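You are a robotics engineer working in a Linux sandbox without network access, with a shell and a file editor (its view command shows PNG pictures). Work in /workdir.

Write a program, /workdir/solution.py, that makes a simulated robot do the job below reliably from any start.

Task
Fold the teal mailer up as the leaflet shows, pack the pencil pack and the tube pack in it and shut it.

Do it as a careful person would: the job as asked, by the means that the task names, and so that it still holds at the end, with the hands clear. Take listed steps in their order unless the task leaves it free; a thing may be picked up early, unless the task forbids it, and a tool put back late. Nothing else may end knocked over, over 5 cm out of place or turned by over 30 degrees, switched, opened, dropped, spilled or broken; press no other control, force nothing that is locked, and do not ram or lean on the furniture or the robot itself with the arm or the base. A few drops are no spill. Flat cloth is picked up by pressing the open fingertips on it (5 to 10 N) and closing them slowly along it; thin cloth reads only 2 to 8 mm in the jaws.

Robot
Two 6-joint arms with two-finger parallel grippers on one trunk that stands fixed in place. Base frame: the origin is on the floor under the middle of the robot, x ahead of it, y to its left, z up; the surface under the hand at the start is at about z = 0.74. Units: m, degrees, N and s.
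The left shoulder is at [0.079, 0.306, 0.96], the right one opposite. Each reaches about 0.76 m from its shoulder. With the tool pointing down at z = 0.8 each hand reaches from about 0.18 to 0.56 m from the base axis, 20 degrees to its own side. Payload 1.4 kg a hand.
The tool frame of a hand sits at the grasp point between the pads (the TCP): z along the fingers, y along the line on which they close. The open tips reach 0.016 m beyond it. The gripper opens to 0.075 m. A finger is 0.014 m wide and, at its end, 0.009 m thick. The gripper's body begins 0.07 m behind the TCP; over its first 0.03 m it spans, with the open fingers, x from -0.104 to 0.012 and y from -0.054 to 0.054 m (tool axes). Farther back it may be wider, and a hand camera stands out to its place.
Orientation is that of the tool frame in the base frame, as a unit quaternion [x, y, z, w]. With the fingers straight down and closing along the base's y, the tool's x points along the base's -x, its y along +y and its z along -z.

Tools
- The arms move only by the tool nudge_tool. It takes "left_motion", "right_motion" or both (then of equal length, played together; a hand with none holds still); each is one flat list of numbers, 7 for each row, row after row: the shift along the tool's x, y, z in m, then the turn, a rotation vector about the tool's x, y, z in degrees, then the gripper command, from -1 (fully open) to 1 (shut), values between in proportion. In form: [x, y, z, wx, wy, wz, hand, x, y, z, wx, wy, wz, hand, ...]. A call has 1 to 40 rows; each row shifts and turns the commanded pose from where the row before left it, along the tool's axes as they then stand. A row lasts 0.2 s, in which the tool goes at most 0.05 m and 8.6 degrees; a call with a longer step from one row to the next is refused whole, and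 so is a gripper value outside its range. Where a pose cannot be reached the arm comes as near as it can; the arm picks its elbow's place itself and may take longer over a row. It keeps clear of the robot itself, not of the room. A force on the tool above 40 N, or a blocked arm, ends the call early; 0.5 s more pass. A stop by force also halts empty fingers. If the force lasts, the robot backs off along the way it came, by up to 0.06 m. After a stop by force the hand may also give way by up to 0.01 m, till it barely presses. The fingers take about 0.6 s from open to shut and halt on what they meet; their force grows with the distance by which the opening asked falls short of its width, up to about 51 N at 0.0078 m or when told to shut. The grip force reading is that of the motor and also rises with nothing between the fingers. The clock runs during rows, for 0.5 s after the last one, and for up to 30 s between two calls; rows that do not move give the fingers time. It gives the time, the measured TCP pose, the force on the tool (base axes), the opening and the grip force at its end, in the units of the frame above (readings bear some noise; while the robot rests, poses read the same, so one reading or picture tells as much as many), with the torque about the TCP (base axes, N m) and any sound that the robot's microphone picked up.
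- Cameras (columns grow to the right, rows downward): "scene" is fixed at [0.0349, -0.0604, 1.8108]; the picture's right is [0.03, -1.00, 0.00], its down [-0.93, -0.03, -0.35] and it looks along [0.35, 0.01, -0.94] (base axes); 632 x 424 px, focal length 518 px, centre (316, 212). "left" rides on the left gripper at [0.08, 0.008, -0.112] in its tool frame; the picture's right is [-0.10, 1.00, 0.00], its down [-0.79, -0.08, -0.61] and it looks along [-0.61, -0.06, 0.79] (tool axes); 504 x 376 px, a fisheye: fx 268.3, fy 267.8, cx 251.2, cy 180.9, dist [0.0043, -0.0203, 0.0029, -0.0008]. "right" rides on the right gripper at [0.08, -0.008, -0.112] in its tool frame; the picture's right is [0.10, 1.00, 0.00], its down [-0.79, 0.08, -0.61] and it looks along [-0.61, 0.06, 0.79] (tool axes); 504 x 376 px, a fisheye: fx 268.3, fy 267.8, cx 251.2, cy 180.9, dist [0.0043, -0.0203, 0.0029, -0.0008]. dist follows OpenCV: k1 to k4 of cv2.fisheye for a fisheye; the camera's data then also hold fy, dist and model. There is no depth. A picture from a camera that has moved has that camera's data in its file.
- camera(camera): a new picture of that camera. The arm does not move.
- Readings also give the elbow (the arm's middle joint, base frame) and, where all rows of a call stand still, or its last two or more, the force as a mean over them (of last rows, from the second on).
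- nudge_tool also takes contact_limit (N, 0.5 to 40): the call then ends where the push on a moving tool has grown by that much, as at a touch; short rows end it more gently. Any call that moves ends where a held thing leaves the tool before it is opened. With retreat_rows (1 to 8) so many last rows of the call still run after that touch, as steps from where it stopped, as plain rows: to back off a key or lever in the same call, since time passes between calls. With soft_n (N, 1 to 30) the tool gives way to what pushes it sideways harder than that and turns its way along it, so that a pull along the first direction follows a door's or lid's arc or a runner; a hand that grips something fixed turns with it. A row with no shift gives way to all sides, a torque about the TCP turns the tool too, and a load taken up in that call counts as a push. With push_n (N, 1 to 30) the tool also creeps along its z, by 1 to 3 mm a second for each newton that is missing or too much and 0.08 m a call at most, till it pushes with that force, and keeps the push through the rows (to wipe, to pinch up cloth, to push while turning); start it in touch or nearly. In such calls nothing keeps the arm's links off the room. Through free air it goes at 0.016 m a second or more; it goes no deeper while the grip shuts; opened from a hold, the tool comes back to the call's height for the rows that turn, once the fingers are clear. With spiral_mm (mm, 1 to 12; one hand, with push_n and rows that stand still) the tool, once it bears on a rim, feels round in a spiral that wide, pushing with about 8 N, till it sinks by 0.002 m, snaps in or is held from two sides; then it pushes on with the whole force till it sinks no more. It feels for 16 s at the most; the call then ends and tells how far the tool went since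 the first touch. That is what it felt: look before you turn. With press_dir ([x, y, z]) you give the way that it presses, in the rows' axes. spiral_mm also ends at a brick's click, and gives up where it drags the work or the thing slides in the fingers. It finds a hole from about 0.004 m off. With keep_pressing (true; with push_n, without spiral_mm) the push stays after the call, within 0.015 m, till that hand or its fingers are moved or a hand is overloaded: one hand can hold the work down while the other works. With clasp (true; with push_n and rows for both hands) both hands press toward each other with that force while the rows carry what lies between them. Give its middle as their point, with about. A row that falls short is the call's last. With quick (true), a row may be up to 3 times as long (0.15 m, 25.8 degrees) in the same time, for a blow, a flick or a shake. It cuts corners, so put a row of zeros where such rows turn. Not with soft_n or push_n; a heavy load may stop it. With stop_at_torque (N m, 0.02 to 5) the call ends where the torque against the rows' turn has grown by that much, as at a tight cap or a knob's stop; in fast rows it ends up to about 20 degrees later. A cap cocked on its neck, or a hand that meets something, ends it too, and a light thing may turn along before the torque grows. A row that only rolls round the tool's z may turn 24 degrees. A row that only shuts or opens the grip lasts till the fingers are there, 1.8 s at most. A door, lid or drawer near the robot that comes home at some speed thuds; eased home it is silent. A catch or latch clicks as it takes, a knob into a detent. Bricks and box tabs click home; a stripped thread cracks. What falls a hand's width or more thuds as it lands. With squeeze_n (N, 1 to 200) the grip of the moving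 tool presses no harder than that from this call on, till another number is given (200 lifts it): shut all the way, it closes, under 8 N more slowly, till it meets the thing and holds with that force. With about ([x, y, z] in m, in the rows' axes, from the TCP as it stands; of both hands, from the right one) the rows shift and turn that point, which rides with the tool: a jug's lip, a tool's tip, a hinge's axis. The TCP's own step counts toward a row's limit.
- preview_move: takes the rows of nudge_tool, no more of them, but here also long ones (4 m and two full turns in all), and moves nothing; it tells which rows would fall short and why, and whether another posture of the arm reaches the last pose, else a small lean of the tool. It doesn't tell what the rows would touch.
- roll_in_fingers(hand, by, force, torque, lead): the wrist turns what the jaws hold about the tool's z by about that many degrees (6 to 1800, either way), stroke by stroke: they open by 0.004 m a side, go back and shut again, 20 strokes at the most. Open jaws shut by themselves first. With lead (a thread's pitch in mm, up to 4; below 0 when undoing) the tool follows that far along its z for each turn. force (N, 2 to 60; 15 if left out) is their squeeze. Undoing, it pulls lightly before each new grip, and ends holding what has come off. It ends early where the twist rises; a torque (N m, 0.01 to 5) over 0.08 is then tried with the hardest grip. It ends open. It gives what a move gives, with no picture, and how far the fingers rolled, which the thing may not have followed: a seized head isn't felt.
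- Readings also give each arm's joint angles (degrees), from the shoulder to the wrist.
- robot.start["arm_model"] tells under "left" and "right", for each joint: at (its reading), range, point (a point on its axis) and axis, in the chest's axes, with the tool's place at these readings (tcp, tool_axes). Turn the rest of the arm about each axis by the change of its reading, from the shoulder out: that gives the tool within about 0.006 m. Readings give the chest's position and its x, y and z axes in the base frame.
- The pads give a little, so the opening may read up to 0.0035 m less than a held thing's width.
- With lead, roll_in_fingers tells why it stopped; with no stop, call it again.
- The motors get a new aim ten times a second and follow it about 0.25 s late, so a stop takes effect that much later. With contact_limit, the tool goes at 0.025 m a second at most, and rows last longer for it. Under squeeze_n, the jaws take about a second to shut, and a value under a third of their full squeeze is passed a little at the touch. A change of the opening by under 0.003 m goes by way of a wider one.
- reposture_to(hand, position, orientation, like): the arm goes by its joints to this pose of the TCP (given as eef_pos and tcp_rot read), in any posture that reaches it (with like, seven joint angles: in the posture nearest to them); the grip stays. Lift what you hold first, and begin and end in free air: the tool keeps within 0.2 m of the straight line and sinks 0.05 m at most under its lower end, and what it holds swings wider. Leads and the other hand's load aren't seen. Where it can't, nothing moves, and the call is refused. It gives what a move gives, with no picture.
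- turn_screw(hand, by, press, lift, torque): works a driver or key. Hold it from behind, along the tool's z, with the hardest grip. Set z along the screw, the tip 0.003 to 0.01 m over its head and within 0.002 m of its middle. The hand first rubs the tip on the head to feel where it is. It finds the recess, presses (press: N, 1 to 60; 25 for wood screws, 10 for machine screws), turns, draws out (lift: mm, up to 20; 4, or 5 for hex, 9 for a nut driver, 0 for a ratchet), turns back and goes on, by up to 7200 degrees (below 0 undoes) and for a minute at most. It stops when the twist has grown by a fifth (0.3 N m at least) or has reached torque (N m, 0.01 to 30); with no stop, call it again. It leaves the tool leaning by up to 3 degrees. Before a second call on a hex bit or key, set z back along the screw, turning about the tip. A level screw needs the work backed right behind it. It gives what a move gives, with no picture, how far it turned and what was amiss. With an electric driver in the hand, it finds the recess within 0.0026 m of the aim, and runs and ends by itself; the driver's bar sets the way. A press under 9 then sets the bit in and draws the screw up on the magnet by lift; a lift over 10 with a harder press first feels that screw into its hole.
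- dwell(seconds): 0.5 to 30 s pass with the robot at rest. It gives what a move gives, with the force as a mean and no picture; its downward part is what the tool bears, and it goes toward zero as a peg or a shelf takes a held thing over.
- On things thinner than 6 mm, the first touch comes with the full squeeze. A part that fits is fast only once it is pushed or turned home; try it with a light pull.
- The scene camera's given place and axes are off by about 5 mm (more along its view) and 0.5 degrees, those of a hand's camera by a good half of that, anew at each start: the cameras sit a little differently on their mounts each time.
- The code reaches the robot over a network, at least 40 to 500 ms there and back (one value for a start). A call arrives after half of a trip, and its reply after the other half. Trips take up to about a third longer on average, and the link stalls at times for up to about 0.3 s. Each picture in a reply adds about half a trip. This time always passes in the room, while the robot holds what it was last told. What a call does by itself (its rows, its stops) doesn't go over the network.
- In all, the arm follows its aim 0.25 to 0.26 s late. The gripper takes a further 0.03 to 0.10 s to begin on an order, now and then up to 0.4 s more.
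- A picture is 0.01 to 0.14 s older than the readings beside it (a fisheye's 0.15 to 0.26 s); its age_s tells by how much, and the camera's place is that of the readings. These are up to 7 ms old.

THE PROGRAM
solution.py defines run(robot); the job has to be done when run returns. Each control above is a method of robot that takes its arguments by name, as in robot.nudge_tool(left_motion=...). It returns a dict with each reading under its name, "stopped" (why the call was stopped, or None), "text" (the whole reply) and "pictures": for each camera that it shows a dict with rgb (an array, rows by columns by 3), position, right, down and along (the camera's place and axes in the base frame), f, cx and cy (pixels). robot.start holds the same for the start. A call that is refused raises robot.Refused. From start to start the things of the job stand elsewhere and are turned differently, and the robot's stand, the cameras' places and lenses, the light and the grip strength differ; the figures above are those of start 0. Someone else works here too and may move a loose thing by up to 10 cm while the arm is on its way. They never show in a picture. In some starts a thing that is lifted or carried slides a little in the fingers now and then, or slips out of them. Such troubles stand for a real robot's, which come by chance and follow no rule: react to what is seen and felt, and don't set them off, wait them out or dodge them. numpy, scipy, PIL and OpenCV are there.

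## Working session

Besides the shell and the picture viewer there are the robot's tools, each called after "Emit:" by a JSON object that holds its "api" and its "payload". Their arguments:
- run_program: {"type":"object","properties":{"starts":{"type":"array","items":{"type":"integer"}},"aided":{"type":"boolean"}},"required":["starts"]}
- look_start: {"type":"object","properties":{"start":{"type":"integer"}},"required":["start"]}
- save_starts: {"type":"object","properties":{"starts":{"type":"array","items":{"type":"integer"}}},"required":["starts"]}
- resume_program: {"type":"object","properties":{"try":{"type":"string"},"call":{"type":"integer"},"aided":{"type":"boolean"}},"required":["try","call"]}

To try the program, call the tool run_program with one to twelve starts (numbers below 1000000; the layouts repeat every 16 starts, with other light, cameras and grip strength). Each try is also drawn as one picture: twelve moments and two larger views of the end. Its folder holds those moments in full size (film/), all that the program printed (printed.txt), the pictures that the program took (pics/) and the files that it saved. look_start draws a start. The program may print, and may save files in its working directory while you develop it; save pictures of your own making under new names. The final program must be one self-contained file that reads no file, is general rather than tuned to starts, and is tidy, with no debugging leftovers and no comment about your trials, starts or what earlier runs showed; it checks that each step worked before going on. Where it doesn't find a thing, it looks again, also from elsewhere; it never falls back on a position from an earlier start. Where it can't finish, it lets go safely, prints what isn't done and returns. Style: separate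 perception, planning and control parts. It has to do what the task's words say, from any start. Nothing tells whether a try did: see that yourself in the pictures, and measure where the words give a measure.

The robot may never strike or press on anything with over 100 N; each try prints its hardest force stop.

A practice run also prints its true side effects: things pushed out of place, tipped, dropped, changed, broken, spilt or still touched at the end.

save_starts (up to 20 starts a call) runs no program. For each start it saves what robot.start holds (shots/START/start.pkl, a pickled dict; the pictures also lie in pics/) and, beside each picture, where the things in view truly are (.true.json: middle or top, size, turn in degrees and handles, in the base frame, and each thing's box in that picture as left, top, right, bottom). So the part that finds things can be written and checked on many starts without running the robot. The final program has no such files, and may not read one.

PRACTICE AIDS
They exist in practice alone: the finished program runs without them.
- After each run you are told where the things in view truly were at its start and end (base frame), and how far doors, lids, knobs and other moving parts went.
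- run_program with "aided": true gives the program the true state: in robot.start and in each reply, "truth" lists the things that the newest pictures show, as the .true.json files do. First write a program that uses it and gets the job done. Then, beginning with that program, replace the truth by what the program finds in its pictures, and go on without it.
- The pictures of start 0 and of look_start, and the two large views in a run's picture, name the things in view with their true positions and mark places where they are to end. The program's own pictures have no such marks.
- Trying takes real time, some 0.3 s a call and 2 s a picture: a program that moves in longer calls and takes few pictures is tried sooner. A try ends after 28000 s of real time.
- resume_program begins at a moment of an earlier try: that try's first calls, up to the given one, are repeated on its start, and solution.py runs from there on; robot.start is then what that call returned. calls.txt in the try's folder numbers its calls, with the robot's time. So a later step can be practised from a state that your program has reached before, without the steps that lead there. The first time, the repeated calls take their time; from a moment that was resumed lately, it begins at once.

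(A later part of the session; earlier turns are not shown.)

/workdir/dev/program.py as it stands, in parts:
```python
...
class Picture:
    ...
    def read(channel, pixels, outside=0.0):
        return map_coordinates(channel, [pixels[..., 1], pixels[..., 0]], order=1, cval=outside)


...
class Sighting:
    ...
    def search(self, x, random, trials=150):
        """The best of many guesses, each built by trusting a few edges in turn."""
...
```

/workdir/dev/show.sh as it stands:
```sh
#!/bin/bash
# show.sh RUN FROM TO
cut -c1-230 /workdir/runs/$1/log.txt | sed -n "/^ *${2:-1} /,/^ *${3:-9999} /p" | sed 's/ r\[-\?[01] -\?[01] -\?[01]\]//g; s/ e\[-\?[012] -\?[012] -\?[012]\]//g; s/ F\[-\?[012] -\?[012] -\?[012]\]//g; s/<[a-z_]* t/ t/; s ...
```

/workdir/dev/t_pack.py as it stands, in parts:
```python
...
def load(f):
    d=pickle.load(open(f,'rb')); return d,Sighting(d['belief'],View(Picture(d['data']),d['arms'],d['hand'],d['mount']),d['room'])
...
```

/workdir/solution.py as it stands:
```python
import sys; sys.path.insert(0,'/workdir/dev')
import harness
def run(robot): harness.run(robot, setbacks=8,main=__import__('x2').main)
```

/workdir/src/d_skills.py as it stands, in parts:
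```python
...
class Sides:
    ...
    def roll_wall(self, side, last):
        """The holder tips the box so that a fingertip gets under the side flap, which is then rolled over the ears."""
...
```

```bash
cd /workdir; dev/show.sh 084_start62 150 185 | cut -c1-215
```

```text
150 hold_front:4 t374/841 [394 9 -88]tilt1 back=83 front=90 |R[56 -50 9] w2.4 g58 
151 pin:4 t375/843 [390 5 -88]  |R[61 -56 7] F[-3 1 8] w2.4 g57 
152 approach:7 t380/849 [390 5 -88]  |L[-162 105 60] w0.2 g42 |R[58 -49 7] F[-3 1 6] w2.4 g58 
   153 LOOK left approach:8<turn_ears good n117 s0.76 a0.97 loc[-2 0 3] dM[6 -2 -2] back 89/83 be- -45/-40  2.1s
154 turn_ears:12 t384/857 [389 5 -88]  |L[-105 100 21] e[-2 -2 -3] F[-1 3 -1] w0.2 g43 |R[58 -64 6] F[-2 3 7] w2.4 g58 
155 turn_ears:12 t386/859 [389 5 -88] back=86 be-=20 |L[-118 47 23] F[-0 3 0] w0.2 g42 |R[58 -64 7] F[0 1 9] w2.4 g58 
156 turn_ears:12 t389/864 [393 0 -90] back=80 be-=171 fe+=-1 |L[-52 43 24] e[2 8 10] r[2 -2 -0] F[-3 -3 2] w0.2 g43 |R[59 -63 6] e[2 3 -2] F[-0 1 7] w2.4 g58 
157 turn_ears:12 t392/868 [393 0 -90] be-=87 |L[-125 12 77] w0.2 g43 |R[59 -63 6] e[2 3 -2] F[0 1 7] w2.4 g58 
   158 LOOK left turn_ears:13<roll_side good n206 s0.96 a0.96 dM[3 -5 -2]   2.7s
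159 approach:7 t397/880 [392 0 -90]  |L[-129 -86 70] e[-3 -1 0] w0.2 g43 |R[60 -62 6] e[2 3 -2] F[-1 1 7] w2.4 g58 
   160 LOOK left approach:8<turn_ears good n157 s0.90 a0.96 dM[4 -5 -2]   2.5s
161 turn_ears:12 t401/895 [392 0 -90]  |L[-120 -78 19] e[-3 -0 -1] w0.2 g42 |R[58 -61 6] e[2 3 -2] F[-1 1 5] w2.4 g57 
162 turn_ears:12 t403/897 [392 0 -90] fe-=18 |L[-120 -51 19] F[1 -4 1] w0.2 g43 |R[58 -61 6] e[2 3 -2] F[-2 2 5] w2.4 g58 
163 turn_ears:12 t405/900 [392 1 -90] fe-=171 |L[-59 -38 20] e[-1 -6 1] w0.2 g43 |R[58 -61 6] F[-1 1 7] w2.4 g58 
164 turn_ears:12 t408/903 [392 1 -90] fe-=88 |L[-127 -8 76] w0.2 g43 |R[58 -61 6] F[-1 1 7] w2.4 g58 
   165 LOOK left turn_ears:13<roll_side good n203 s0.86 a0.97 dM[6 -5 -1]  ['lid'] 7.6s
166 approach:7 t418/930 [392 1 -90]  |L[-84 33 90] w34.3 |R[58 -61 7] F[-1 2 7] w2.4 g58 
   167 LOOK left approach:8<stand_back_wall good n103 s0.72 a0.96 dM[6 -5 -2]  ['back'] 4.2s
168 stand_back_wall:5 t425/954 [391 1 -89] be-=89 |L[-86 29 41] e[-1 -3 -3] w1.6 g58 |R[58 -61 7] F[-1 1 7] w2.4 g58 
169 stand_back_wall:6 t427/956 [391 1 -89] back=90 |L[-86 21 37] e[-1 -4 -3] F[3 3 -0] w1.6 g58 |R[58 -61 7] F[-1 1 8] w2.4 g58 
170 stand_back_wall:7 t428/958 [391 1 -89] be-=87 |L[-88 28 41] e[-3 1 -0] w29.8 |R[58 -61 7] F[0 1 8] w2.4 g58 
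171 stand_back_wall:8 t430/960 [391 1 -89]  |L[-88 28 89] e[-3 1 2] w29.8 |R[58 -61 7] F[-1 1 7] w2.4 g58 
172 approach:7 t432/963 [391 1 -89]  |L[-244 -11 57] e[-4 -1 -3] w0.1 g44 |R[58 -61 7] F[-0 1 6] w2.4 g58 
   173 LOOK left approach:8<roll_wall good n168 s0.89 a0.98 dM[6 -5 -2]   2.6s
174 roll_wall:5 t436/979 [391 1 -89]  |L[-230 -11 13] w0.1 g44 |R[57 -61 7] F[-1 1 7] w2.4 g58 
175 roll_wall:6 t438/982 [388 2 -89]tilt8 back=88 out+=3 top+=5 |R[57 -61 18] e[1 2 4] F[-2 0 3] w2.4 g58 
176 roll_wall:7 t439/984 [389 0 -89]tilt8 out-=2 |L[-199 -10 20] e[-9 0 -2] F[-3 1 -1] w0.1 g45 
177 roll_wall:8 t441/986 [388 2 -90] in-=7 out+=1 out-=12 top+=1 top-=7 |R[56 -65 6] e[2 -2 -3] F[4 -1 9] w2.4 g59 
178 roll_wall:11 t444/990 [388 2 -90] be-=90 fe-=90 in-=12 out-=90 top-=29 |L[-92 -9 68] e[2 1 4] w36.3 |R[56 -65 6] e[2 -2 -3] F[2 -0 8] w2.4 g58 
179 roll_wall:12 t445/992 [388 2 -90] in-=32 top-=67 |L[-81 -9 50] e[-7 1 2] F[-3 -2 4] w46.1 |R[56 -65 6] e[2 -2 -3] F[1 -3 10] w2.4 g58 
180 double_up:8 t448/997 [388 2 -89] in-=91 |L[-84 -7 28] e[-3 3 2] w33.5 |R[56 -65 6] e[2 -2 -3] F[2 -2 9] w2.4 g58 
181 double_up:9 t451/1000 [388 2 -89] in-=115 top-=65 |L[-90 -6 24] e[-2 4 4] w13.0 g17 |R[56 -65 6] e[2 -2 -3] F[3 -1 10] w2.4 g58 
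182 double_up:10 t453/1003 [388 2 -89] in-=117 top-=63 |L[-87 -7 19] e[-2 3 1] F[2 2 3] w8.8 g10 |R[56 -65 6] e[2 -2 -3] F[2 -1 8] w2.4 g58 
183 seat:7 t454/1004 [388 2 -89]  |L[-86 -7 19] e[-2 3 1] w8.9 g10 |R[56 -65 6] e[2 -2 -3] F[2 -2 9] w2.4 g58 
184 seat:8 t456/1007 [388 2 -89] in-=115 top-=64 |L[-87 -8 12] e[-3 2 4] F[0 -1 16] w9.3 g11 |R[56 -65 6] e[2 -2 -3] F[2 -1 8] w2.4 g58 
185 seat:5 t458/1010 [388 2 -89] in-=113 top-=60 |L[-85 -7 20] e[-0 3 -2] w14.0 g1 |R[56 -65 6] e[2 -2 -3] F[2 -1 10] w2.4 g58 
```

```bash
cd /workdir; dev/show.sh 084_start52 146 186 | cut -c1-215
```

```text
146 clamp:10 t358/813 [379 42 0]  |L[30 -76 39] w39.8 
147 clamp:11 t366/822 [382 38 -1] back=87 front=88 |L[32 -55 42] w2.8 g8 
148 carry:2 t370/828 [370 -1 -90]tilt1 front=86 |L[1 -73 44] F[3 0 0] w2.8 g8 
149 bend:2 t371/830 [368 -1 -89] front=69 |L[30 -66 39] w2.8 g8 
150 release:6 t372/831 [368 -1 -89]  |L[30 -67 38] w30.0 
151 release:7 t374/831 [368 -1 -89]  |L[33 -83 84] e[3 -0 -0] w30.0 
152 approach:7 t375/833 [368 -1 -89]  |L[-57 -74 85] w35.0 
   153 LOOK left approach:8<hold_front good n120 s0.84 a0.98 dM[-1 11 -1] back 90/86  2.0s
154 hold_front:3 t379/843 [372 -2 -91] back=85 front=71 |L[-60 -54 9] w35.0 
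155 hold_front:4 t381/845 [373 -2 -90] front=90 fe-=-2 |L[-58 -50 9] w2.7 g56 
156 pin:4 t382/847 [370 0 -90]  |L[-60 -55 8] F[-2 0 11] w2.7 g56 
157 approach:7 t387/852 [370 0 -90]  |L[-60 -50 8] F[-0 1 8] w2.7 g56 |R[157 104 60] e[-3 0 0] w0.0 g43 
   158 LOOK right approach:8<turn_ears sound n122 s0.79 a0.93 loc[-1 0 5] dM[2 9 -1] back 90/84  4.8s
159 turn_ears:12 t394/868 [370 0 -90]  |L[-61 -56 8] F[1 0 7] w2.7 g56 |R[102 101 21] e[-1 -1 -3] w0.0 g43 
160 turn_ears:12 t396/871 [370 0 -90] be+=20 |L[-61 -56 8] F[-1 1 9] w2.7 g56 |R[116 49 23] F[-0 3 -2] w0.0 g43 
161 turn_ears:12 t399/875 [372 2 -88] back=81 be+=172 fe-=0 |L[-61 -56 8] F[-1 1 7] w2.7 g56 |R[50 47 26] e[-4 12 12] r[2 1 -0] F[4 -3 2] w0.0 g43 
162 turn_ears:12 t402/879 [372 2 -88] be+=88 |L[-61 -56 8] F[-1 1 8] w2.7 g56 |R[123 12 76] w0.0 g43 
   163 LOOK right turn_ears:13<roll_side good n186 s0.90 a0.96 dM[1 8 -1]   3.0s
164 approach:7 t407/897 [372 2 -89]  |L[-60 -56 8] F[-1 0 9] w2.7 g56 |R[125 -85 69] w0.0 g43 
   165 LOOK right approach:8<turn_ears good n149 s0.88 a0.95 dM[-0 7 0]   2.8s
166 turn_ears:12 t412/908 [372 2 -89]  |L[-59 -55 8] F[-0 1 8] w2.7 g56 |R[118 -76 20] w0.0 g43 
167 turn_ears:12 t413/909 [372 2 -89] fe+=20 |L[-59 -55 8] F[1 -0 6] w2.7 g56 |R[119 -49 19] F[-1 -3 1] w0.0 g43 
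168 turn_ears:12 t416/913 [372 2 -89] fe+=171 |L[-59 -55 8] F[0 1 9] w2.7 g55 |R[54 -39 22] e[-4 -7 3] r[-2 1 1] w0.0 g43 
169 turn_ears:12 t418/916 [372 2 -89] fe+=88 |L[-59 -55 8] F[-0 1 9] w2.7 g56 |R[125 -6 77] e[-0 4 1] w0.0 g43 
   170 LOOK right turn_ears:13<roll_side good n183 s0.83 a0.97 dM[-0 8 -0]   2.6s
171 approach:7 t424/931 [372 2 -89]  |L[-59 -56 8] F[0 1 8] w2.7 g56 |R[85 33 90] w34.1 
   172 LOOK right approach:8<stand_back_wall good n106 s0.79 a0.97 dM[-1 8 -0]  ['back'] 4.1s
173 stand_back_wall:5 t431/953 [371 1 -89] wing+=24 |L[-58 -55 8] F[-0 1 8] w2.7 g56 |R[84 31 42] w1.6 g56 
174 stand_back_wall:6 t432/956 [371 1 -89] back=89 be+=89 |L[-58 -55 8] F[-0 1 9] w2.7 g56 |R[84 24 40] F[-1 3 2] w1.6 g56 
175 stand_back_wall:7 t434/958 [371 1 -89] back=86 be+=88 |L[-58 -55 8] F[-1 -0 8] w2.7 g56 |R[85 28 41] w29.6 
176 stand_back_wall:8 t435/959 [371 1 -89]  |L[-58 -55 8] F[-0 1 8] w2.7 g56 |R[85 29 88] w29.6 
177 approach:7 t438/964 [371 1 -89]  |L[-57 -55 8] F[-1 1 8] w2.7 g56 |R[240 -9 59] w0.0 g43 
   178 LOOK right approach:8<roll_wall good n137 s0.75 a0.98 dM[-1 7 -0]  ['wing+'] 5.0s
179 roll_wall:5 t445/987 [371 1 -89]  |L[-59 -54 8] F[-1 -0 8] w2.7 g56 |R[226 -10 14] w0.0 g44 
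180 roll_wall:6 t447/989 [369 1 -89]tilt8 out-=3 top-=5 |L[-59 -55 18] e[-1 0 4] F[1 -1 4] w2.7 g56 
181 roll_wall:7 t448/991 [369 1 -89]tilt8 in+=2 out+=4 top+=2 |R[191 -10 22] w0.0 g43 
182 roll_wall:8 t450/994 [370 -3 -90] in+=8 out+=18 out-=1 top+=9 top-=1 |L[-56 -55 8] F[0 -1 8] w2.7 g56 
183 roll_wall:11 t453/999 [374 8 -90] be+=113 fe+=132 fe-=-2 in+=-51 out+=92 top+=14 |L[-67 -52 7] e[-10 4 -2] r[0 2 1] F[-6 0 14] w2.4 g56 |R[110 -5 80] e[16 5 16] F[21 -6 18] w36.1 
184 roll_wall:12 t455/1001 [375 12 -89] be+=101 fe+=108 in+=-94 top+=63 |L[-70 -50 7] e[-13 5 -1] r[1 3 1] F[-3 0 4] w2.2 g56 |R[106 -1 80] e[32 9 31] r[1 -0 2] F[3 0 5] w44.0 {'stopped': 'stopped in row 4 (right ha
SETBACK roll_wall:12<roll_side stopped in row 4 (right hand): the force on the tool passed its limit at 43 N (the readings are from after the stop); the commanded pose is now the measured one
185 let_go:6 t457/1005 [378 15 -90] be+=92 front=79 fe+=92 in+=-85 top+=54 |L[-96 -52 92] w26.5 
186 let_go:6 t460/1007 [363 18 -91]tilt17 be+=88 front=76 fe+=88 in+=-52 out+=51 out-=3 top+=44 |R[135 -16 154] e[-4 -1 -5] w68.0 
```

```bash
cd /workdir; cat > dev/rolls.py <<'EOF'
import re,sys,glob
for r in sorted(sum((glob.glob('/workdir/runs/%s_*'%n) for n in sys.argv[1:]),[])):
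    st={}; cur=None; dM=''
    for l in open(r+'/log.txt'):
        m=re.match(r'\s+\d+ LOOK (\w+) approach:8<roll_wall.*dM(\[.*?\])',l)
        if m: dM=m.group(2); hand=m.group(1); cur=[]; continue
        for k,v in re.findall(r' ([a-z]+[+-]?)=(-?\d+)',l): st[k]=int(v)
        m=re.match(r'(\d+) (\w+):(\d+)<',l)
        if cur is not None and m:
            t='+' if hand=='right' else '-'; H=hand[0].upper()
            e=re.search(r'\|'+H+r'(\[.*?\]) e(\[.*?\]).*?F(\[.*?\]) w([\d.]+)',l)
            if m.group(2) in('roll_wall','double_up') and e:
                if st.get('out'+t,0)>60: cur.append('%d/%d e%s'%(st.get('top'+t,0),st.get('in'+t,0),e.group(2)))
                if float(e.group(4))<12 and st.get('out'+t,0)>60 or len(cur)>3:
                    print(r[-11:],H,dM,'b%d'%st['back'],' | '.join(cur[:4])); cur=None
EOF
python dev/rolls.py 081 082 084
```

```text
/081_start0 L [2 5 -1] b87 31/12 e[2 2 3] | 96/8 e[-3 2 -2] | 98/60 e[-1 2 1] | 69/109 e[2 3 7]
/081_start0 R [2 2 -0] b86 28/12 e[1 2 1] | 93/8 e[4 2 -2] | 99/56 e[8 -1 0] | 69/108 e[-1 4 6]
081_start10 R [-1 -5 2] b88 29/12 e[-1 -1 1] | 95/9 e[3 -1 -3] | 99/57 e[1 0 2] | 70/110 e[-0 1 7]
081_start10 L [-4 -10 1] b85 32/12 e[-1 0 0] | 92/8 e[-6 -0 -2] | 98/56 e[-10 -2 2] | 70/110 e[1 3 6]
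081_start13 L [-1 4 -0] b88 21/11 e[1 1 3] | 98/8 e[-4 -0 -2] | 98/60 e[1 2 3] | 74/96 e[8 4 6]
081_start13 R [1 1 -1] b87 38/11 e[4 0 1] | 98/8 e[3 -0 -2] | 98/62 e[10 -1 1] | 71/109 e[2 2 6]
081_start14 L [4 -4 -1] b88 32/12 e[1 -0 2] | 97/8 e[-3 -1 -3] | 99/58 e[-2 -1 1] | 70/104 e[1 1 8]
081_start14 R [5 -9 -2] b87 40/12 e[1 -1 -2] | 96/8 e[5 -2 -4] | 99/59 e[9 -2 1] | 70/103 e[4 -0 7]
/081_start2 R [2 11 0] b88 24/12 e[-2 0 2] | 95/8 e[4 0 -2] | 98/62 e[1 0 1] | 70/110 e[-4 2 6]
/081_start2 L [1 5 1] b88 27/11 e[-0 2 2] | 96/8 e[-3 1 -3] | 98/56 e[-7 0 1] | 70/103 e[3 6 6]
/081_start3 L [-6 -4 0] b89 21/11 e[1 0 2] | 98/9 e[-0 -3 -3] | 98/60 e[3 -0 2] | 70/110 e[6 1 7]
/081_start3 R [-5 -3 1] b88 32/12 e[-2 0 1] | 95/8 e[5 0 -3] | 99/54 e[9 -1 0] | 70/110 e[-1 4 6]
/081_start4 R [1 7 -1] b88 22/12 e[-1 3 4] | 91/8 e[5 2 -1] | 99/59 e[2 2 3] | 72/108 e[-1 5 6]
/081_start4 L [2 6 0] b87 26/12 e[2 2 2] | 92/8 e[-4 1 -2] | 99/54 e[-7 0 1] | 69/110 e[7 5 8]
/081_start5 L [-4 9 -0] b88 20/11 e[1 0 3] | 98/8 e[-2 -0 -2] | 98/62 e[2 2 2] | 69/105 e[8 4 4]
/081_start5 R [-1 8 1] b88 27/12 e[-3 -0 3] | 92/8 e[2 -1 -3] | 99/55 e[7 -3 1] | 71/102 e[1 -2 6]
/081_start6 L [-5 6 1] b88 20/12 e[1 1 5] | 96/8 e[-3 0 -1] | 99/59 e[0 -0 3] | 71/102 e[6 2 4]
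/081_start6 R [-4 5 0] b88 28/12 e[-3 1 2] | 94/8 e[3 1 -3] | 99/56 e[6 -0 1] | 69/111 e[-5 4 7]
082_start32 L [3 4 -1] b88 31/12 e[2 2 2] | 96/8 e[-4 1 -2] | 99/60 e[-1 1 1] | 70/110 e[2 1 7]
082_start32 R [3 0 -1] b84 21/12 e[-2 4 5] | 91/8 e[4 4 -1] | 95/57 e[7 2 2] | 73/107 e[-2 5 8]
082_start33 L [3 -3 -1] b89 31/12 e[1 2 2] | 94/8 e[-4 1 -3] | 99/54 e[-1 2 2] | 70/104 e[-1 3 5]
082_start33 R [4 -6 -1] b88 28/12 e[2 1 0] | 95/8 e[5 0 -5] | 99/56 e[9 -1 0] | 70/110 e[-1 4 6]
082_start34 R [2 8 0] b88 24/12 e[-3 3 5] | 93/8 e[5 2 -1] | 99/60 e[0 2 3] | 70/110 e[-3 3 9]
082_start34 L [2 4 -0] b87 34/12 e[-0 1 0] | 94/8 e[-4 1 -3] | 99/56 e[-5 -0 1] | 70/110 e[3 4 7]
082_start36 R [-0 7 -1] b87 23/12 e[-2 1 3] | 94/8 e[3 -1 -2] | 98/62 e[0 -1 1] | 70/110 e[-3 2 5]
082_start36 L [1 6 0] b86 42/10 e[-6 1 -3] | 96/10 e[-3 1 -5] | 98/58 e[-12 -3 -1] | 69/110 e[5 3 6]
082_start37 L [-6 9 1] b89 19/11 e[-1 -1 2] | 98/8 e[-1 -2 -2] | 98/62 e[1 0 -0] | 72/100 e[7 2 5]
082_start37 R [-3 7 1] b86 31/12 e[-2 1 3] | 91/9 e[5 -0 -1] | 98/56 e[8 -3 2] | 69/107 e[3 -1 6]
082_start39 L [3 7 -1] b88 32/12 e[2 2 4] | 94/8 e[-4 1 -1] | 99/55 e[-0 2 4] | 74/96 e[1 4 8]
082_start39 R [3 5 -0] b87 29/12 e[0 2 2] | 93/8 e[4 2 -2] | 99/56 e[9 0 2] | 77/91 e[4 2 5]
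082_start40 L [-6 -2 -0] b88 22/12 e[3 1 4] | 94/8 e[-2 0 -1] | 99/60 e[1 1 3] | 68/110 e[6 3 6]
082_start40 R [-2 -3 1] b86 36/11 e[2 1 -1] | 94/9 e[3 -1 -4] | 99/56 e[6 -0 0] | 70/110 e[-3 3 6]
082_start41 L [4 0 -1] b87 24/12 e[2 2 4] | 94/8 e[-3 2 -1] | 98/57 e[1 1 3] | 72/98 e[5 3 7]
082_start41 R [4 -2 -1] b86 36/12 e[2 -0 -1] | 94/8 e[5 -1 -3] | 99/58 e[11 -3 2] | 72/99 e[1 3 5]
082_start43 L [-3 -8 -0] b88 19/11 e[2 1 4] | 96/8 e[-3 -0 -2] | 98/62 e[1 -0 2] | 70/110 e[5 2 6]
082_start43 R [-1 -7 1] b88 40/12 e[1 1 -1] | 97/8 e[2 1 -5] | 97/57 e[7 0 0] | 71/102 e[-5 5 6]
082_start44 L [2 -1 -0] b88 24/11 e[0 0 3] | 97/8 e[-3 -0 -1] | 97/63 e[-1 0 2] | 71/109 e[2 2 6]
082_start44 R [4 -5 -0] b88 35/12 e[1 -3 -1] | 95/8 e[3 -2 -4] | 99/58 e[8 -3 1] | 69/105 e[1 -1 5]
082_start45 L [-0 5 -1] b88 29/12 e[1 2 2] | 98/9 e[-3 1 -4] | 98/62 e[-2 1 0] | 69/105 e[2 2 6]
082_start45 R [2 0 -0] b87 41/11 e[3 2 -1] | 92/9 e[3 0 -4] | 99/56 e[8 -0 1] | 71/102 e[3 3 6]
082_start47 L [2 -4 -1] b87 32/12 e[4 0 3] | 97/8 e[-1 -1 -3] | 99/60 e[-1 -0 1] | 70/104 e[4 1 6]
082_start47 R [3 -7 -0] b86 39/12 e[3 1 1] | 98/9 e[3 -0 -4] | 98/58 e[10 -0 2] | 72/108 e[1 3 8]
084_start48 L [3 3 -1] b90 27/12 e[1 0 4] | 95/8 e[-3 -1 -2] | 99/57 e[-1 -0 3] | 69/106 e[2 2 7]
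084_start48 R [3 0 -0] b86 19/12 e[0 0 4] | 90/8 e[6 -0 -0] | 99/55 e[8 -0 2] | 75/105 e[-2 3 7]
084_start49 L [4 -3 -2] b83 12/15 e[3 3 3] | 64/35 e[-5 3 3] | 69/109 e[6 4 3] | 62/102 e[-5 1 -1]
084_start51 L [-7 -5 0] b87 26/12 e[2 2 4] | 95/8 e[-3 1 -1] | 98/62 e[-0 -0 1] | 69/111 e[3 1 7]
084_start51 R [-5 -5 1] b86 29/12 e[-0 1 3] | 89/8 e[5 1 -1] | 74/98 e[-12 7 13] | 77/85 e[12 -5 -2]
084_start53 L [-5 10 0] b88 22/11 e[1 0 3] | 98/8 e[-2 -0 -2] | 98/63 e[1 1 1] | 70/103 e[7 3 5]
084_start53 R [-3 8 0] b88 35/12 e[1 1 1] | 94/8 e[4 0 -4] | 99/56 e[9 -1 3] | 77/91 e[4 1 8]
084_start54 L [-5 8 1] b88 30/12 e[2 2 3] | 98/8 e[-1 -1 -4] | 98/61 e[-1 -1 0] | 73/107 e[1 1 6]
084_start54 R [-3 9 1] b87 37/12 e[-0 2 -0] | 91/9 e[3 0 -3] | 99/55 e[6 1 3] | 70/110 e[-4 4 8]
084_start56 L [-4 -2 0] b88 24/12 e[1 1 3] | 95/8 e[-5 0 -2] | 99/59 e[-0 0 2] | 70/110 e[3 3 6]
084_start56 R [-0 -3 1] b88 26/12 e[-3 2 3] | 93/8 e[3 1 -2] | 99/53 e[4 0 2] | 69/110 e[-5 5 7]
084_start57 L [5 1 -1] b85 25/12 e[1 2 3] | 96/8 e[-3 1 -2] | 71/100 e[7 2 7] | 80/87 e[-5 -1 -1]
084_start58 R [-2 -4 1] b87 22/12 e[-1 1 4] | 94/8 e[5 2 -2] | 99/60 e[1 2 2] | 71/109 e[-2 3 7]
084_start58 L [-4 -11 1] b86 32/12 e[-2 1 -0] | 96/8 e[-6 1 -4] | 99/54 e[-8 -1 1] | 69/105 e[2 4 7]
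084_start59 L [-2 -8 -0] b85 4/-15 e[-1 11 12] | 73/17 e[-2 4 5] | 96/66 e[8 1 4] | 69/109 e[16 4 5]
084_start59 R [-1 -8 1] b85 24/12 e[-3 2 4] | 90/8 e[4 1 -0] | 77/91 e[-13 7 12] | 83/77 e[11 -5 -1]
084_start62 L [6 -5 -2] b88 29/12 e[2 1 4] | 67/32 e[-7 1 2] | 67/91 e[-3 3 2] | 65/115 e[-2 4 4]
084_start63 L [1 -4 -1] b87 26/12 e[2 -0 3] | 96/8 e[-2 -1 -3] | 99/58 e[-0 1 2] | 68/107 e[4 1 7]
084_start63 R [3 -8 0] b86 36/12 e[3 -2 0] | 96/8 e[4 -2 -2] | 98/56 e[8 -3 1] | 73/97 e[-0 1 7]
```

```bash
cd /workdir; grep -n -o -E "^ *[0-9]+ [a-zA-Z_:0-9]+|(back|front)=[0-9]+\*?" runs/084_start62/log.txt | awk -F: '$1>165 && $1<260' | tr '\n' ' ' | sed 's/[0-9]*:\(back\|front\)/\1/g' | grep -o -E "[0-9]+ [a-z_]+:[0-9]+ ((back|front)=[0-9]+\*? )+" ; python - <<'EOF'
import sys,pickle; sys.path.insert(0,'/workdir/dev')
import harness
for n in (167,173):
    d=pickle.load(open('/workdir/runs/084_start62/views/%d.pkl'%n,'rb')); print(n,sorted(d['fresh']),{k:d['ang'][k] for k in ('back','front','back ear-','front ear-')})
EOF
sed -n 212,225p src/a_geometry.py; dev/show.sh 084_start62 186 204 | cut -c1-170; ls runs/084_start62 runs/084_start62/film
```

```text
149 hold_front:3 front=68 
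150 hold_front:4 back=83 front=90 
155 turn_ears:12 back=86 
156 turn_ears:12 back=80 
169 stand_back_wall:6 back=90 
175 roll_wall:6 back=88 
190 let_go:6 front=76 
202 hold_front:4 back=85 front=91 
215 let_go:6 front=76 
227 hold_front:4 front=91 
167 ['back', 'back ear+', 'back ear-', 'front', 'front ear+', 'front ear-', 'lid', 'outer+', 'outer-', 'top+', 'top-', 'wing-'] {'back': 80.4, 'front': 90.6, 'back ear-': 87.3, 'front ear-': 87.5}
173 ['back', 'back ear+', 'front', 'front ear+', 'front ear-', 'inner+', 'inner-', 'outer+', 'outer-', 'top+', 'top-', 'wing+'] {'back': 88.4, 'front': 90.4, 'back ear-': 87.3, 'front ear-': 87.5}
    wing = [(77, 114), (85, 116), (95, 121), (105, 129), (115, 140), (125, 154), (125, 186), (77, 203)]
    for s, tag in TAG.items():
        def add(name, parent, outline, creases=()):
            panels.append(Panel(name + tag, parent, (s, 0), [(s * u, v) for u, v in outline], creases))

        add("front ear", "front", [(u, -v) for u, v in ear])
        add("back ear", "back", ear)
        add("wing", "lid", wing)
        add("outer", "floor", [(88, -53), (146.3, -53), (146.3, 53), (88, 53)], (1,))
        add("top", "outer" + tag, [(146.3, -49.5), (153, -49.5), (153, 49.5), (146.3, 49.5)], (1,))
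        add("inner", "top" + tag, [(153, -49.5), (209.5, -47), (209.5, 47), (153, 49.5)])
    return panels


186 seat:6 t460/1013 [388 2 -89] in-=119 |L[-87 -7 21] e[-2 3 -1] w8.2 g29 |R[56 -65 6] e[2 -2 -3] F[2 -1 10] w2.4 g58 
187 seat:7 t462/1016 [388 2 -89]  |L[-86 -8 19] w9.1 g4 |R[56 -65 6] e[2 -2 -3] F[1 -1 10] w2.4 g58 
188 seat:8 t463/1017 [389 3 -89]  |L[-88 -7 17] e[-3 2 8] w9.4 g3 |R[54 -62 8] w2.4 g58 {'stopped': 'stopped in row 3 (left hand): the held thing left the tool; the co
SETBACK seat:8<double_up stopped in row 3 (left hand): the held thing left the tool; the commanded pose is now the measured one
189 let_go:6 t466/1021 [389 3 -89] be-=87 fe-=88 in-=71 out-=52 top-=37 |L[-86 -23 108] e[2 -1 3] w59.1 
190 let_go:6 t469/1023 [390 3 -89] front=76 |R[84 -63 91] w26.5 
191 retire:5 t472/1025 [390 3 -89]  |L[-393 -91 236] w74.8 
192 _anchor:6 t473/1025 [390 3 -89]  
193 retire:5 t476/1027 [390 3 -89]  |R[389 -84 236] e[3 -1 4] w75.1 
194 _anchor:6 t476/1027 [390 3 -89]  
195 retire:5 t478/1028 [390 3 -89]  |L[-270 -91 236] e[3 1 2] w74.8 |R[264 -82 237] e[-2 2 4] w75.1 
   196 LOOK left survey:4 sound n56 s0.62 a0.97 dM[2 -7 -1] front 90/76 top- 50/37  9.1s
   197 LOOK right survey:4 good n99 s0.73 a0.98 dM[5 -7 -2] in- 65/71 top- 45/37  4.1s
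198 retire:5 t494/1072 [390 3 -89]  |L[-392 -90 233] w74.8 
199 approach:7 t497/1074 [390 3 -89]  |R[56 -53 85] w35.0 
   200 LOOK right approach:8<hold_front good n125 s0.89 a0.98 dM[7 -10 -1] in- 63/71  7.5s
201 hold_front:3 t506/1109 [390 3 -89]  |R[59 -51 9] w35.0 
202 hold_front:4 t508/1111 [392 4 -89] back=85 front=91 |R[58 -50 9] w2.2 g57 
203 pin:4 t509/1113 [392 4 -89]  |R[56 -54 8] e[1 3 -1] F[-2 2 10] w2.2 g58 
204 approach:7 t512/1116 [392 4 -89]  |L[-140 -24 104] e[-3 -2 -0] w74.8 |R[59 -49 8] e[1 3 -1] F[-0 2 8] w2.2 g59 
runs/084_start62:
calls.txt
film
film.png
log.txt
pics
printed.txt
s008_take.pkl
s020_hop.pkl
s020_pinch.pkl
s022_tip_up.pkl
s032_tip_up.pkl
s042_clamp.pkl
s050_hop.pkl
s050_pinch.pkl
s052_tip_up.pkl
s062_tip_up.pkl
s072_tip_up.pkl
s082_tip_up.pkl
s093_clamp.pkl
s102_clamp.pkl
s102_crease_front.pkl
s113_crease_back.pkl
s118_clamp.pkl
s138_clamp.pkl
s138_hop.pkl
s146_hold_front.pkl
s150_pin.pkl
s151_turn_ears.pkl
s165_stand_back_wall.pkl
s171_roll_wall.pkl
s198_hold_front.pkl
s202_pin.pkl
s223_hold_front.pkl
s227_pin.pkl
s263_hold_front.pkl
s267_pin.pkl
s288_hold_front.pkl
s292_pin.pkl
s323_hold_front.pkl
s327_pin.pkl
s365_hold_front.pkl
s369_pin.pkl
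s405_hold_front.pkl
s409_pin.pkl
solution.py
step0.pkl
step1.pkl
step2.pkl
step3.pkl
views

runs/084_start62/film:
00_0s.png
01_56s.png
02_82s.png
03_126s.png
04_187s.png
05_265s.png
06_332s.png
07_466s.png
08_655s.png
09_864s.png
10_961s.png
11_1109s.png
```

```bash
cd /workdir; cat > /tmp/t2.py <<'EOF'
import sys,pickle,glob,re; sys.path.insert(0,'/workdir/dev')
import harness
for r in sorted(sum((glob.glob('/workdir/runs/%s_*'%n) for n in ('081','082','084')),[])):
    out=[]
    L=open(r+'/log.txt').read()
    ns=[int(n) for n in re.findall(r'(\d+) (?:LOOK \w+ approach:8<roll_(?:wall|again)|CHOOSE \w+ stands)',L)][:2]
    for n in ns:
        d=pickle.load(open(r+'/views/%03d.pkl'%n,'rb')); out.append('%s f%.1f%s b%.1f%s'%(d['hand'][0],d['ang']['front'],'' if 'front' in d['fresh'] else '*',d['ang']['back'],'' if 'back' in d['fresh'] else '*'))
    print(r[-11:],out)
EOF
python /tmp/t2.py
```

```text
/081_start0 ['l f90.1 b87.1', 'l f91.2 b86.4']
081_start10 ['r f90.3 b87.6', 'r f90.7 b86.3']
081_start13 ['l f90.6 b87.9', 'l f90.9 b87.4']
081_start14 ['l f90.9 b87.9', 'l f91.3 b87.1']
/081_start2 ['r f90.0 b88.7', 'r f90.8 b88.0']
/081_start3 ['l f90.4 b89.3', 'l f91.3 b88.3']
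/081_start4 ['r f90.3 b88.0', 'r f90.8 b87.3']
/081_start5 ['l f90.1 b89.6', 'l f91.2 b88.4']
/081_start6 ['l f90.8 b88.9', 'l f91.1 b87.7']
/081_start8 []
082_start32 ['l f90.7 b88.2', 'l f90.8 b87.5']
082_start33 ['l f91.0 b88.5', 'l f91.3 b87.5']
082_start34 ['r f90.4 b87.7', 'r f91.1 b87.0']
082_start36 ['r f90.7 b86.5', 'r f91.3 b85.8']
082_start37 ['l f90.3 b89.8', 'l f90.8 b88.0']
082_start39 ['l f90.2 b87.7', 'l f90.8 b87.2']
082_start40 ['l f90.1 b89.1', 'l f90.7 b87.7']
082_start41 ['l f90.5 b87.3', 'l f90.9 b86.2']
082_start43 ['l f89.8 b88.3', 'l f90.2 b87.5']
082_start44 ['l f90.2 b88.6', 'l f91.0 b87.7']
082_start45 ['l f90.7 b87.9', 'l f90.7 b87.0']
082_start47 ['l f90.0 b87.0', 'l f91.3 b86.1']
084_start48 ['l f90.0 b88.9', 'l f90.8 b88.0']
084_start49 ['l f90.7 b88.3', 'l f91.3 b84.3']
084_start51 ['l f89.4 b88.2', 'l f90.2 b87.1']
084_start52 ['r f90.3 b86.3']
084_start53 ['l f89.5 b89.1', 'l f90.6 b88.1']
084_start54 ['l f90.9 b89.2', 'l f91.3 b88.4']
084_start56 ['l f90.5 b88.5', 'l f90.7 b87.9']
084_start57 ['l f89.9 b87.7', 'l f90.9 b85.1']
084_start58 ['r f90.6 b87.4', 'r f90.9 b86.2']
084_start59 ['l f89.2 b89.4', 'l f89.6 b85.3']
084_start62 ['l f90.4 b88.4', 'l f90.2 b85.0']
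084_start63 ['l f90.6 b86.9', 'l f91.1 b85.8']
```

```bash
cd /workdir; for s in 49 59 57 48; do echo == $s; grep -m9 -E "^[0-9]+ (roll_wall|stand_back_wall:8)|LOOK.*<roll_wall" runs/084_start$s/log.txt | cut -c1-240 | sed 's/ t[0-9]*\/[0-9]*//; s/<[a-z_]* / /; s/ g[0-9]*//g; s/ r\[-\?[01] -\?[01] -\?[01]\]//g'; done; cat > /tmp/t2.py <<'EOF'
import sys,pickle,glob,re; sys.path.insert(0,'/workdir/dev')
import harness
o=[]
for r in sorted(sum((glob.glob('/workdir/runs/%s_*'%n) for n in ('081','082','084')),[])):
    L=open(r+'/log.txt').read()
    ns=[int(n) for n in re.findall(r'(\d+) (?:LOOK \w+ approach:8<roll_(?:wall|again)|CHOOSE \w+ stands)',L)][:2]
    if len(ns)<2: continue
    a,b=[pickle.load(open(r+'/views/%03d.pkl'%n,'rb')) for n in ns]; t='+' if a['hand']=='right' else '-'
    o.append((a['ang']['back ear'+t],round(a['ang']['back']-b['ang']['back'],1),a['ang']['back'],r[-2:]))
print(sorted(o))
EOF
python /tmp/t2.py
```

```text
== 49
153 stand_back_wall:8 [385 1 -89]  |L[-86 28 87] e[-1 1 1] F[1 -1 -1] w29.6 |R[58 -59 8] e[2 1 -1] F[0 1 7] w2.2 
   155 LOOK left approach:8ood n176 s0.89 a0.98 loc[1 -0 0] dM[4 -3 -2]   2.5s
156 roll_wall:5 [385 1 -89]  |L[-229 -11 13] e[-1 -1 -1] F[-1 -0 0] w0.0 |R[58 -59 8] e[2 1 -1] F[-0 0 6] w2.2 
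157 roll_wall:6 [383 1 -90]tilt8 out+=3 top+=5 |R[58 -58 19] e[1 2 5] F[-1 0 4] w2.2 
158 roll_wall:7 [383 1 -90]tilt8 out-=4 top-=2 |L[-192 -12 22] e[-2 -2 -0] F[-2 1 -2] w0.0 
159 roll_wall:8 [383 4 -89] in-=7 out+=1 out-=17 top+=1 top-=8 |R[55 -61 8] e[-1 -1 -1] F[1 0 10] w2.2 
160 roll_wall:11 [387 -7 -92] back=85 be-=96 fe+=0 fe-=103 in-=15 out-=91 top-=12 |L[-91 -7 68] e[3 3 3] F[-2 0 3] w36.5 |R[63 -58 7] e[8 1 -2] r[-1 -2 -2] F[4 1 13] w2.2 
161 roll_wall:12 [387 -7 -92] be-=92 fe-=96 in-=35 top-=64 |L[-80 -7 51] e[-5 3 3] F[-4 -1 7] w46.6 |R[63 -58 7] e[8 1 -2] r[-1 -2 -2] F[3 -0 11] w2.2 
162 roll_wall:13 [387 -7 -91] be-=90 fe-=90 in-=109 top-=69 |L[-81 -6 23] e[6 4 3] r[1 -2 -0] F[2 1 1] w15.3 |R[63 -59 7] e[8 1 -2] r[-0 -1 -2] F[2 2 10] w2.2 
== 59
126 stand_back_wall:8 [386 0 -90]  |L[-86 28 86] e[-1 0 -1] F[0 -0 -1] w29.8 |R[60 -55 11] e[1 3 2] F[-0 1 8] w2.6 
   128 LOOK left approach:8ood n176 s0.89 a0.98 loc[1 -1 1] dM[-2 -8 -0]   2.5s
129 roll_wall:5 [386 0 -90]  |L[-227 -10 13] e[1 -0 -1] F[1 -0 1] w0.0 |R[61 -54 11] e[1 3 2] F[-1 2 8] w2.6 
130 roll_wall:6 [385 -1 -90]tilt9 back=89 out+=3 top+=5 |R[62 -53 21] e[0 4 8] F[-1 1 5] w2.6 
131 roll_wall:7 [385 -1 -90]tilt9 out-=3 |L[-191 -11 21] e[-1 -1 -1] F[-0 -1 -1] w0.0 
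132 roll_wall:8 [385 1 -90] in-=8 out+=1 out-=16 top+=1 top-=8 |R[60 -55 10] e[0 2 1] F[1 -1 10] w2.6 
133 roll_wall:11 [393 -17 -93] back=85 be-=98 fe+=0 fe-=107 in-=-15 out-=90 top-=4 |L[-95 1 76] e[-1 11 12] r[2 -2 0] F[-1 0 2] w35.6 |R[75 -51 9] e[15 6 0] r[0 -3 -2] F[5 -2 17] w2.6 
134 roll_wall:12 [393 -17 -93] be-=94 fe-=99 in-=17 top-=73 |L[-76 -6 53] e[-2 4 5] F[-2 -2 6] w45.7 |R[75 -51 9] e[15 6 0] r[0 -3 -2] F[4 -0 11] w2.6 
   165 LOOK right approach:8ood n139 s0.85 a0.98 loc[0 -1 -0] dM[-1 -8 1] top- 88/84  2.3s
== 57
176 stand_back_wall:8 [380 4 -90]  |L[-87 28 88] e[-2 0 1] F[-0 -0 -1] w29.4 |R[58 -55 5] e[1 3 -3] F[1 1 7] w2.4 
   178 LOOK left approach:8ood n175 s0.90 a0.96 loc[1 -1 2] dM[5 1 -1]   3.1s
179 roll_wall:5 [380 4 -90]  |L[-229 -13 12] e[-1 -3 -2] F[-0 -1 -1] w0.0 |R[59 -55 5] e[1 3 -3] F[-0 1 6] w2.4 
180 roll_wall:6 [377 4 -90]tilt9 out+=3 top+=5 |R[59 -56 17] e[-1 2 4] F[-2 -0 3] w2.4 
181 roll_wall:7 [377 4 -90]tilt9 out-=3 |L[-191 -11 22] e[-1 -1 -0] F[-0 -1 0] w0.0 
182 roll_wall:8 [376 4 -90] in-=7 out+=1 out-=14 top+=1 top-=7 |R[59 -59 5] e[1 -1 -4] F[1 0 9] w2.4 
183 roll_wall:11 [376 3 -90] be-=90 fe-=90 in-=12 out-=90 top-=25 |L[-93 -8 67] e[1 2 3] F[-3 -1 3] w35.9 |R[59 -59 5] e[1 -1 -4] F[2 1 9] w2.4 
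184 roll_wall:12 [376 3 -90] in-=8 top-=96 |L[-77 -9 46] e[-3 1 -2] F[-1 -0 4] w46.0 |R[59 -59 5] e[1 -1 -4] F[1 -1 10] w2.4 
185 roll_wall:13 [376 3 -90] be-=93 fe-=94 in-=100 top-=71 |L[-80 -8 27] e[7 2 7] r[0 -2 -0] F[-1 0 3] w17.2 |R[60 -59 5] e[2 -1 -4] F[-1 -0 11] w2.4 
== 48
180 stand_back_wall:8 [380 -3 -90]  |L[-86 27 89] e[-1 -1 3] F[0 1 -2] w29.5 |R[57 -59 8] e[3 1 -1] F[0 1 7] w2.3 
   182 LOOK left approach:8ood n165 s0.87 a1.00 loc[1 -0 1] dM[3 3 -1]   2.7s
183 roll_wall:5 [380 -3 -90]  |L[-227 -10 15] e[1 -0 1] F[0 -1 1] w0.3 |R[57 -59 8] e[3 1 -1] F[-1 2 8] w2.3 
184 roll_wall:6 [378 -3 -90]tilt8 out+=3 top+=5 |R[58 -58 18] e[3 2 4] F[-0 1 4] w2.3 
185 roll_wall:7 [378 -3 -90]tilt8 out-=4 top-=2 |L[-191 -13 22] e[-1 -3 -0] F[1 1 -2] w0.3 
186 roll_wall:8 [379 0 -90] in-=8 out+=1 out-=17 top+=1 top-=8 |R[56 -59 7] e[2 1 -1] F[1 -1 11] w2.3 
187 roll_wall:11 [380 -2 -91] in-=12 out-=90 top-=27 |L[-93 -10 68] e[1 0 4] F[-3 -1 4] w36.3 |R[56 -59 7] e[2 1 -2] F[1 -0 10] w2.3 
188 roll_wall:12 [380 -2 -91] in-=8 top-=95 |L[-77 -11 47] e[-3 -1 -2] F[-0 0 1] w46.4 |R[56 -59 7] e[2 1 -2] F[1 -1 13] w2.3 
   219 LOOK right approach:8ood n126 s0.78 a0.99 loc[0 -1 1] dM[3 0 -0] in- 94/87 top- 86/94  2.4s
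[(87.0, 0.9, 88.6, '44'), (87.1, 0.7, 86.5, '36'), (87.2, 2.6, 87.7, '57'), (87.3, 3.4, 88.4, '62'), (87.5, 0.9, 87.0, '47'), (87.8, 0.8, 87.9, '14'), (87.9, 1.2, 88.9, 't6'), (88.0, 0.8, 88.3, '43'), (88.0, 1.8, 89.8, '37'), (88.1, 1.1, 88.2, '51'), (88.2, 4.1, 89.4, '59'), (88.3, 1.2, 89.6, 't5'), (88.4, 1.1, 87.3, '41'), (88.5, 1.0, 89.1, '53'), (88.6, 0.7, 88.0, 't4'), (88.6, 1.0, 88.5, '33'), (88.6, 1.4, 89.1, '40'), (88.7, 0.5, 87.9, '13'), (88.7, 1.3, 87.6, '10'), (88.8, 0.8, 89.2, '54'), (88.8, 1.1, 86.9, '63'), (88.8, 1.2, 87.4, '58'), (88.9, 4.0, 88.3, '49'), (89.0, 0.7, 87.7, '34'), (89.0, 0.9, 87.9, '45'), (89.1, 0.5, 87.7, '39'), (89.1, 0.7, 87.1, 't0'), (89.1, 0.7, 88.2, '32'), (89.4, 0.9, 88.9, '48'), (89.4, 1.0, 89.3, 't3'), (89.5, 0.7, 88.7, 't2'), (89.6, 0.6, 88.5, '56')]
```

```bash
cd /workdir; dev/show.sh 084_start63 280 317 | cut -c1-235 | sed 's/ tub\[/ T[/; s/pen\[[^]]*\]in//'
```

```text
   280 PACK pencil pack left spot:5<stow q0.95 [375 4 742 91] err[-7 -5 -1] 0.5s
STEP 6 put the tube pack in call 280 t745 wall 1314 [380 9 -88] back=86 be+=89 be-=89 front=91 fe+=89 fe-=90* in+=91 in-=98 lid=-41 out+=90 out-=90 top+=89 top-=81 tuck=16* wing-=24*  T[500 -411 748 -134 0]
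281 retire:5 t752/1317 [380 9 -88]  |L[-386 -66 234] w74.4 
282 take:8 t754/1319 [380 9 -88]  |R[419 114 85] w74.8 
   283 PACK tube pack right spot:5<take q1.00 [495 -416 742 46] err[-5 -5 -0] 0.7s
284 take:18 t758/1323 [380 9 -88]   T[468 -333 748 -134 0] |R[427 108 19] e[1 -4 0] w69.6 
285 take:20 t761/1325 [380 9 -88]  |R[427 106 -0] e[1 -7 -5] w69.6 
286 take:22 t766/1329 [380 9 -88]  |R[428 106 6] e[2 -6 -0] w0.0 g46 
SETBACK take:27 the tube pack is not in the jaws
287 let_go:6 t769/1331 [380 9 -88]  |R[428 104 94] e[0 -3 -2] F[1 3 -1] w24.0 
288 retire:5 t772/1334 [380 9 -88]  |R[394 -86 237] e[-1 -3 2] w75.2 
289 retire:5 t775/1336 [380 9 -88]  |L[-265 -69 232] w74.4 |R[274 -84 236] e[-1 -3 1] w75.2 
   290 LOOK left survey:4 sound n44 s0.79 a0.90 dM[-5 -8 -0] top- 86/81 wing- 29/24 ['outer-'] 6.0s
   291 LOOK right survey:4 good n39 s0.89 a0.95 dM[0 -8 0] top- 86/81 wing- 29/24  2.9s
292 retire:5 t787/1367 [380 9 -88]  |L[-385 -57 230] w74.4 
293 inspect:5 t792/1370 [380 9 -88]  |R[415 64 119] w75.2 
   294 PACK tube pack right spot:5<inspect q0.44 [541 -572 742 139] err[73 -239 -87] 0.7s
   294 PACK tube pack right spot:5<inspect q0.29 [489 -510 760 137] err[21 -177 -89] 0.8s
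   294 PACK tube pack right spot:5<inspect q0.33 [459 -564 780 90] err[-9 -231 44] 0.8s
295 retire:5 t799/1379 [380 9 -88]  |L[-264 -63 230] e[1 1 -3] w74.4 |R[274 -87 236] w75.2 
   298 PACK tube pack None find:11<put_in q0.42 [201 580 740 -4] err[-267 913 -50] 2.6s
   298 PACK tube pack left find:11<put_in q0.36 [444 -327 740 73] err[-24 6 27] 2.7s
   298 PACK tube pack right find:11<put_in q0.35 [563 -595 740 88] err[95 -262 42] 2.6s
299 retire:5 t812/1409 [380 9 -88]  |L[-149 33 193] w74.4 |R[169 19 196] w75.2 
   302 PACK tube pack None find:11<put_in q0.34 [770 535 740 90] err[302 868 44] 2.7s
   302 PACK tube pack left find:11<put_in q0.40 [475 -280 740 35] err[7 53 -11] 2.6s
   302 PACK tube pack right find:11<put_in q1.00 [461 -332 740 46] err[-7 1 -0] 2.7s
303 retire:5 t825/1445 [380 9 -88]  |L[-385 -59 233] w74.4 
304 take:8 t828/1447 [380 9 -88]  |R[346 73 85] w75.2 
   305 PACK tube pack right spot:5<take q1.00 [461 -339 742 46] err[-7 -6 0] 0.8s
306 take:18 t832/1454 [380 9 -88]  |R[353 73 19] e[3 -2 1] w69.9 
307 take:20 t835/1455 [380 9 -88]  |R[353 70 1] e[2 -6 -3] F[-0 -2 4] w69.9 
308 take:22 t839/1457 [380 9 -88]   T[469 -334 749 -134 0] |R[353 70 6] e[2 -6 -1] w37.1 g27 
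309 lift:4 t841/1458 [380 9 -88]   T[471 -337 763 -134 25] |R[353 73 36] e[3 -2 -1] w37.1 g27 
310 stow:10 t846/1463 [375 128 -88]   T[382 2 809 -88 25] |R[9 1 81] e[1 -3 -1] F[3 -2 0] w36.7 g26 
   311 LOOK right stow:12<put_in BAD n5 s0.15 a0.33 dM[-149 194 53] top- 86/81 ['front', 'wing+'] 8.7s
312 put:4 t857/1515 [375 130 -88]   T[380 3 765 -88 25] |R[7 -1 37] e[-1 -5 -1] w36.7 g26 
313 put:5 t858/1517 [375 130 -88]   T[378 3 761 -88 21] |R[8 -3 31] e[0 -7 5] F[3 -2 6] w36.7 g26 
314 put:8 t862/1520 [375 130 -89]   T[378 0 748 -89 0] |R[8 -6 117] e[0 -3 0] w75.2 
   315 PACK tube pack right spot:5<stow q0.94 [372 -7 760 92] err[-6 -7 1] 0.5s
STEP 7 shut the lid call 315 t862 wall 1523 [375 130 -89] back=86 be+=89 be-=89* front=90 fe+=89 fe-=90* in+=91 in-=98 lid=-41 out+=90 out-=90* top+=89 top-=81 tuck=16 wing-=24*  T[378 0 748 -89 0]
316 retire:5 t868/1526 [375 130 -89]  |R[397 -91 237] e[3 -2 2] w75.2 
317 approach:7 t874/1529 [375 130 -89]  |L[-37 -51 82] e[1 -0 -3] w34.7 
```

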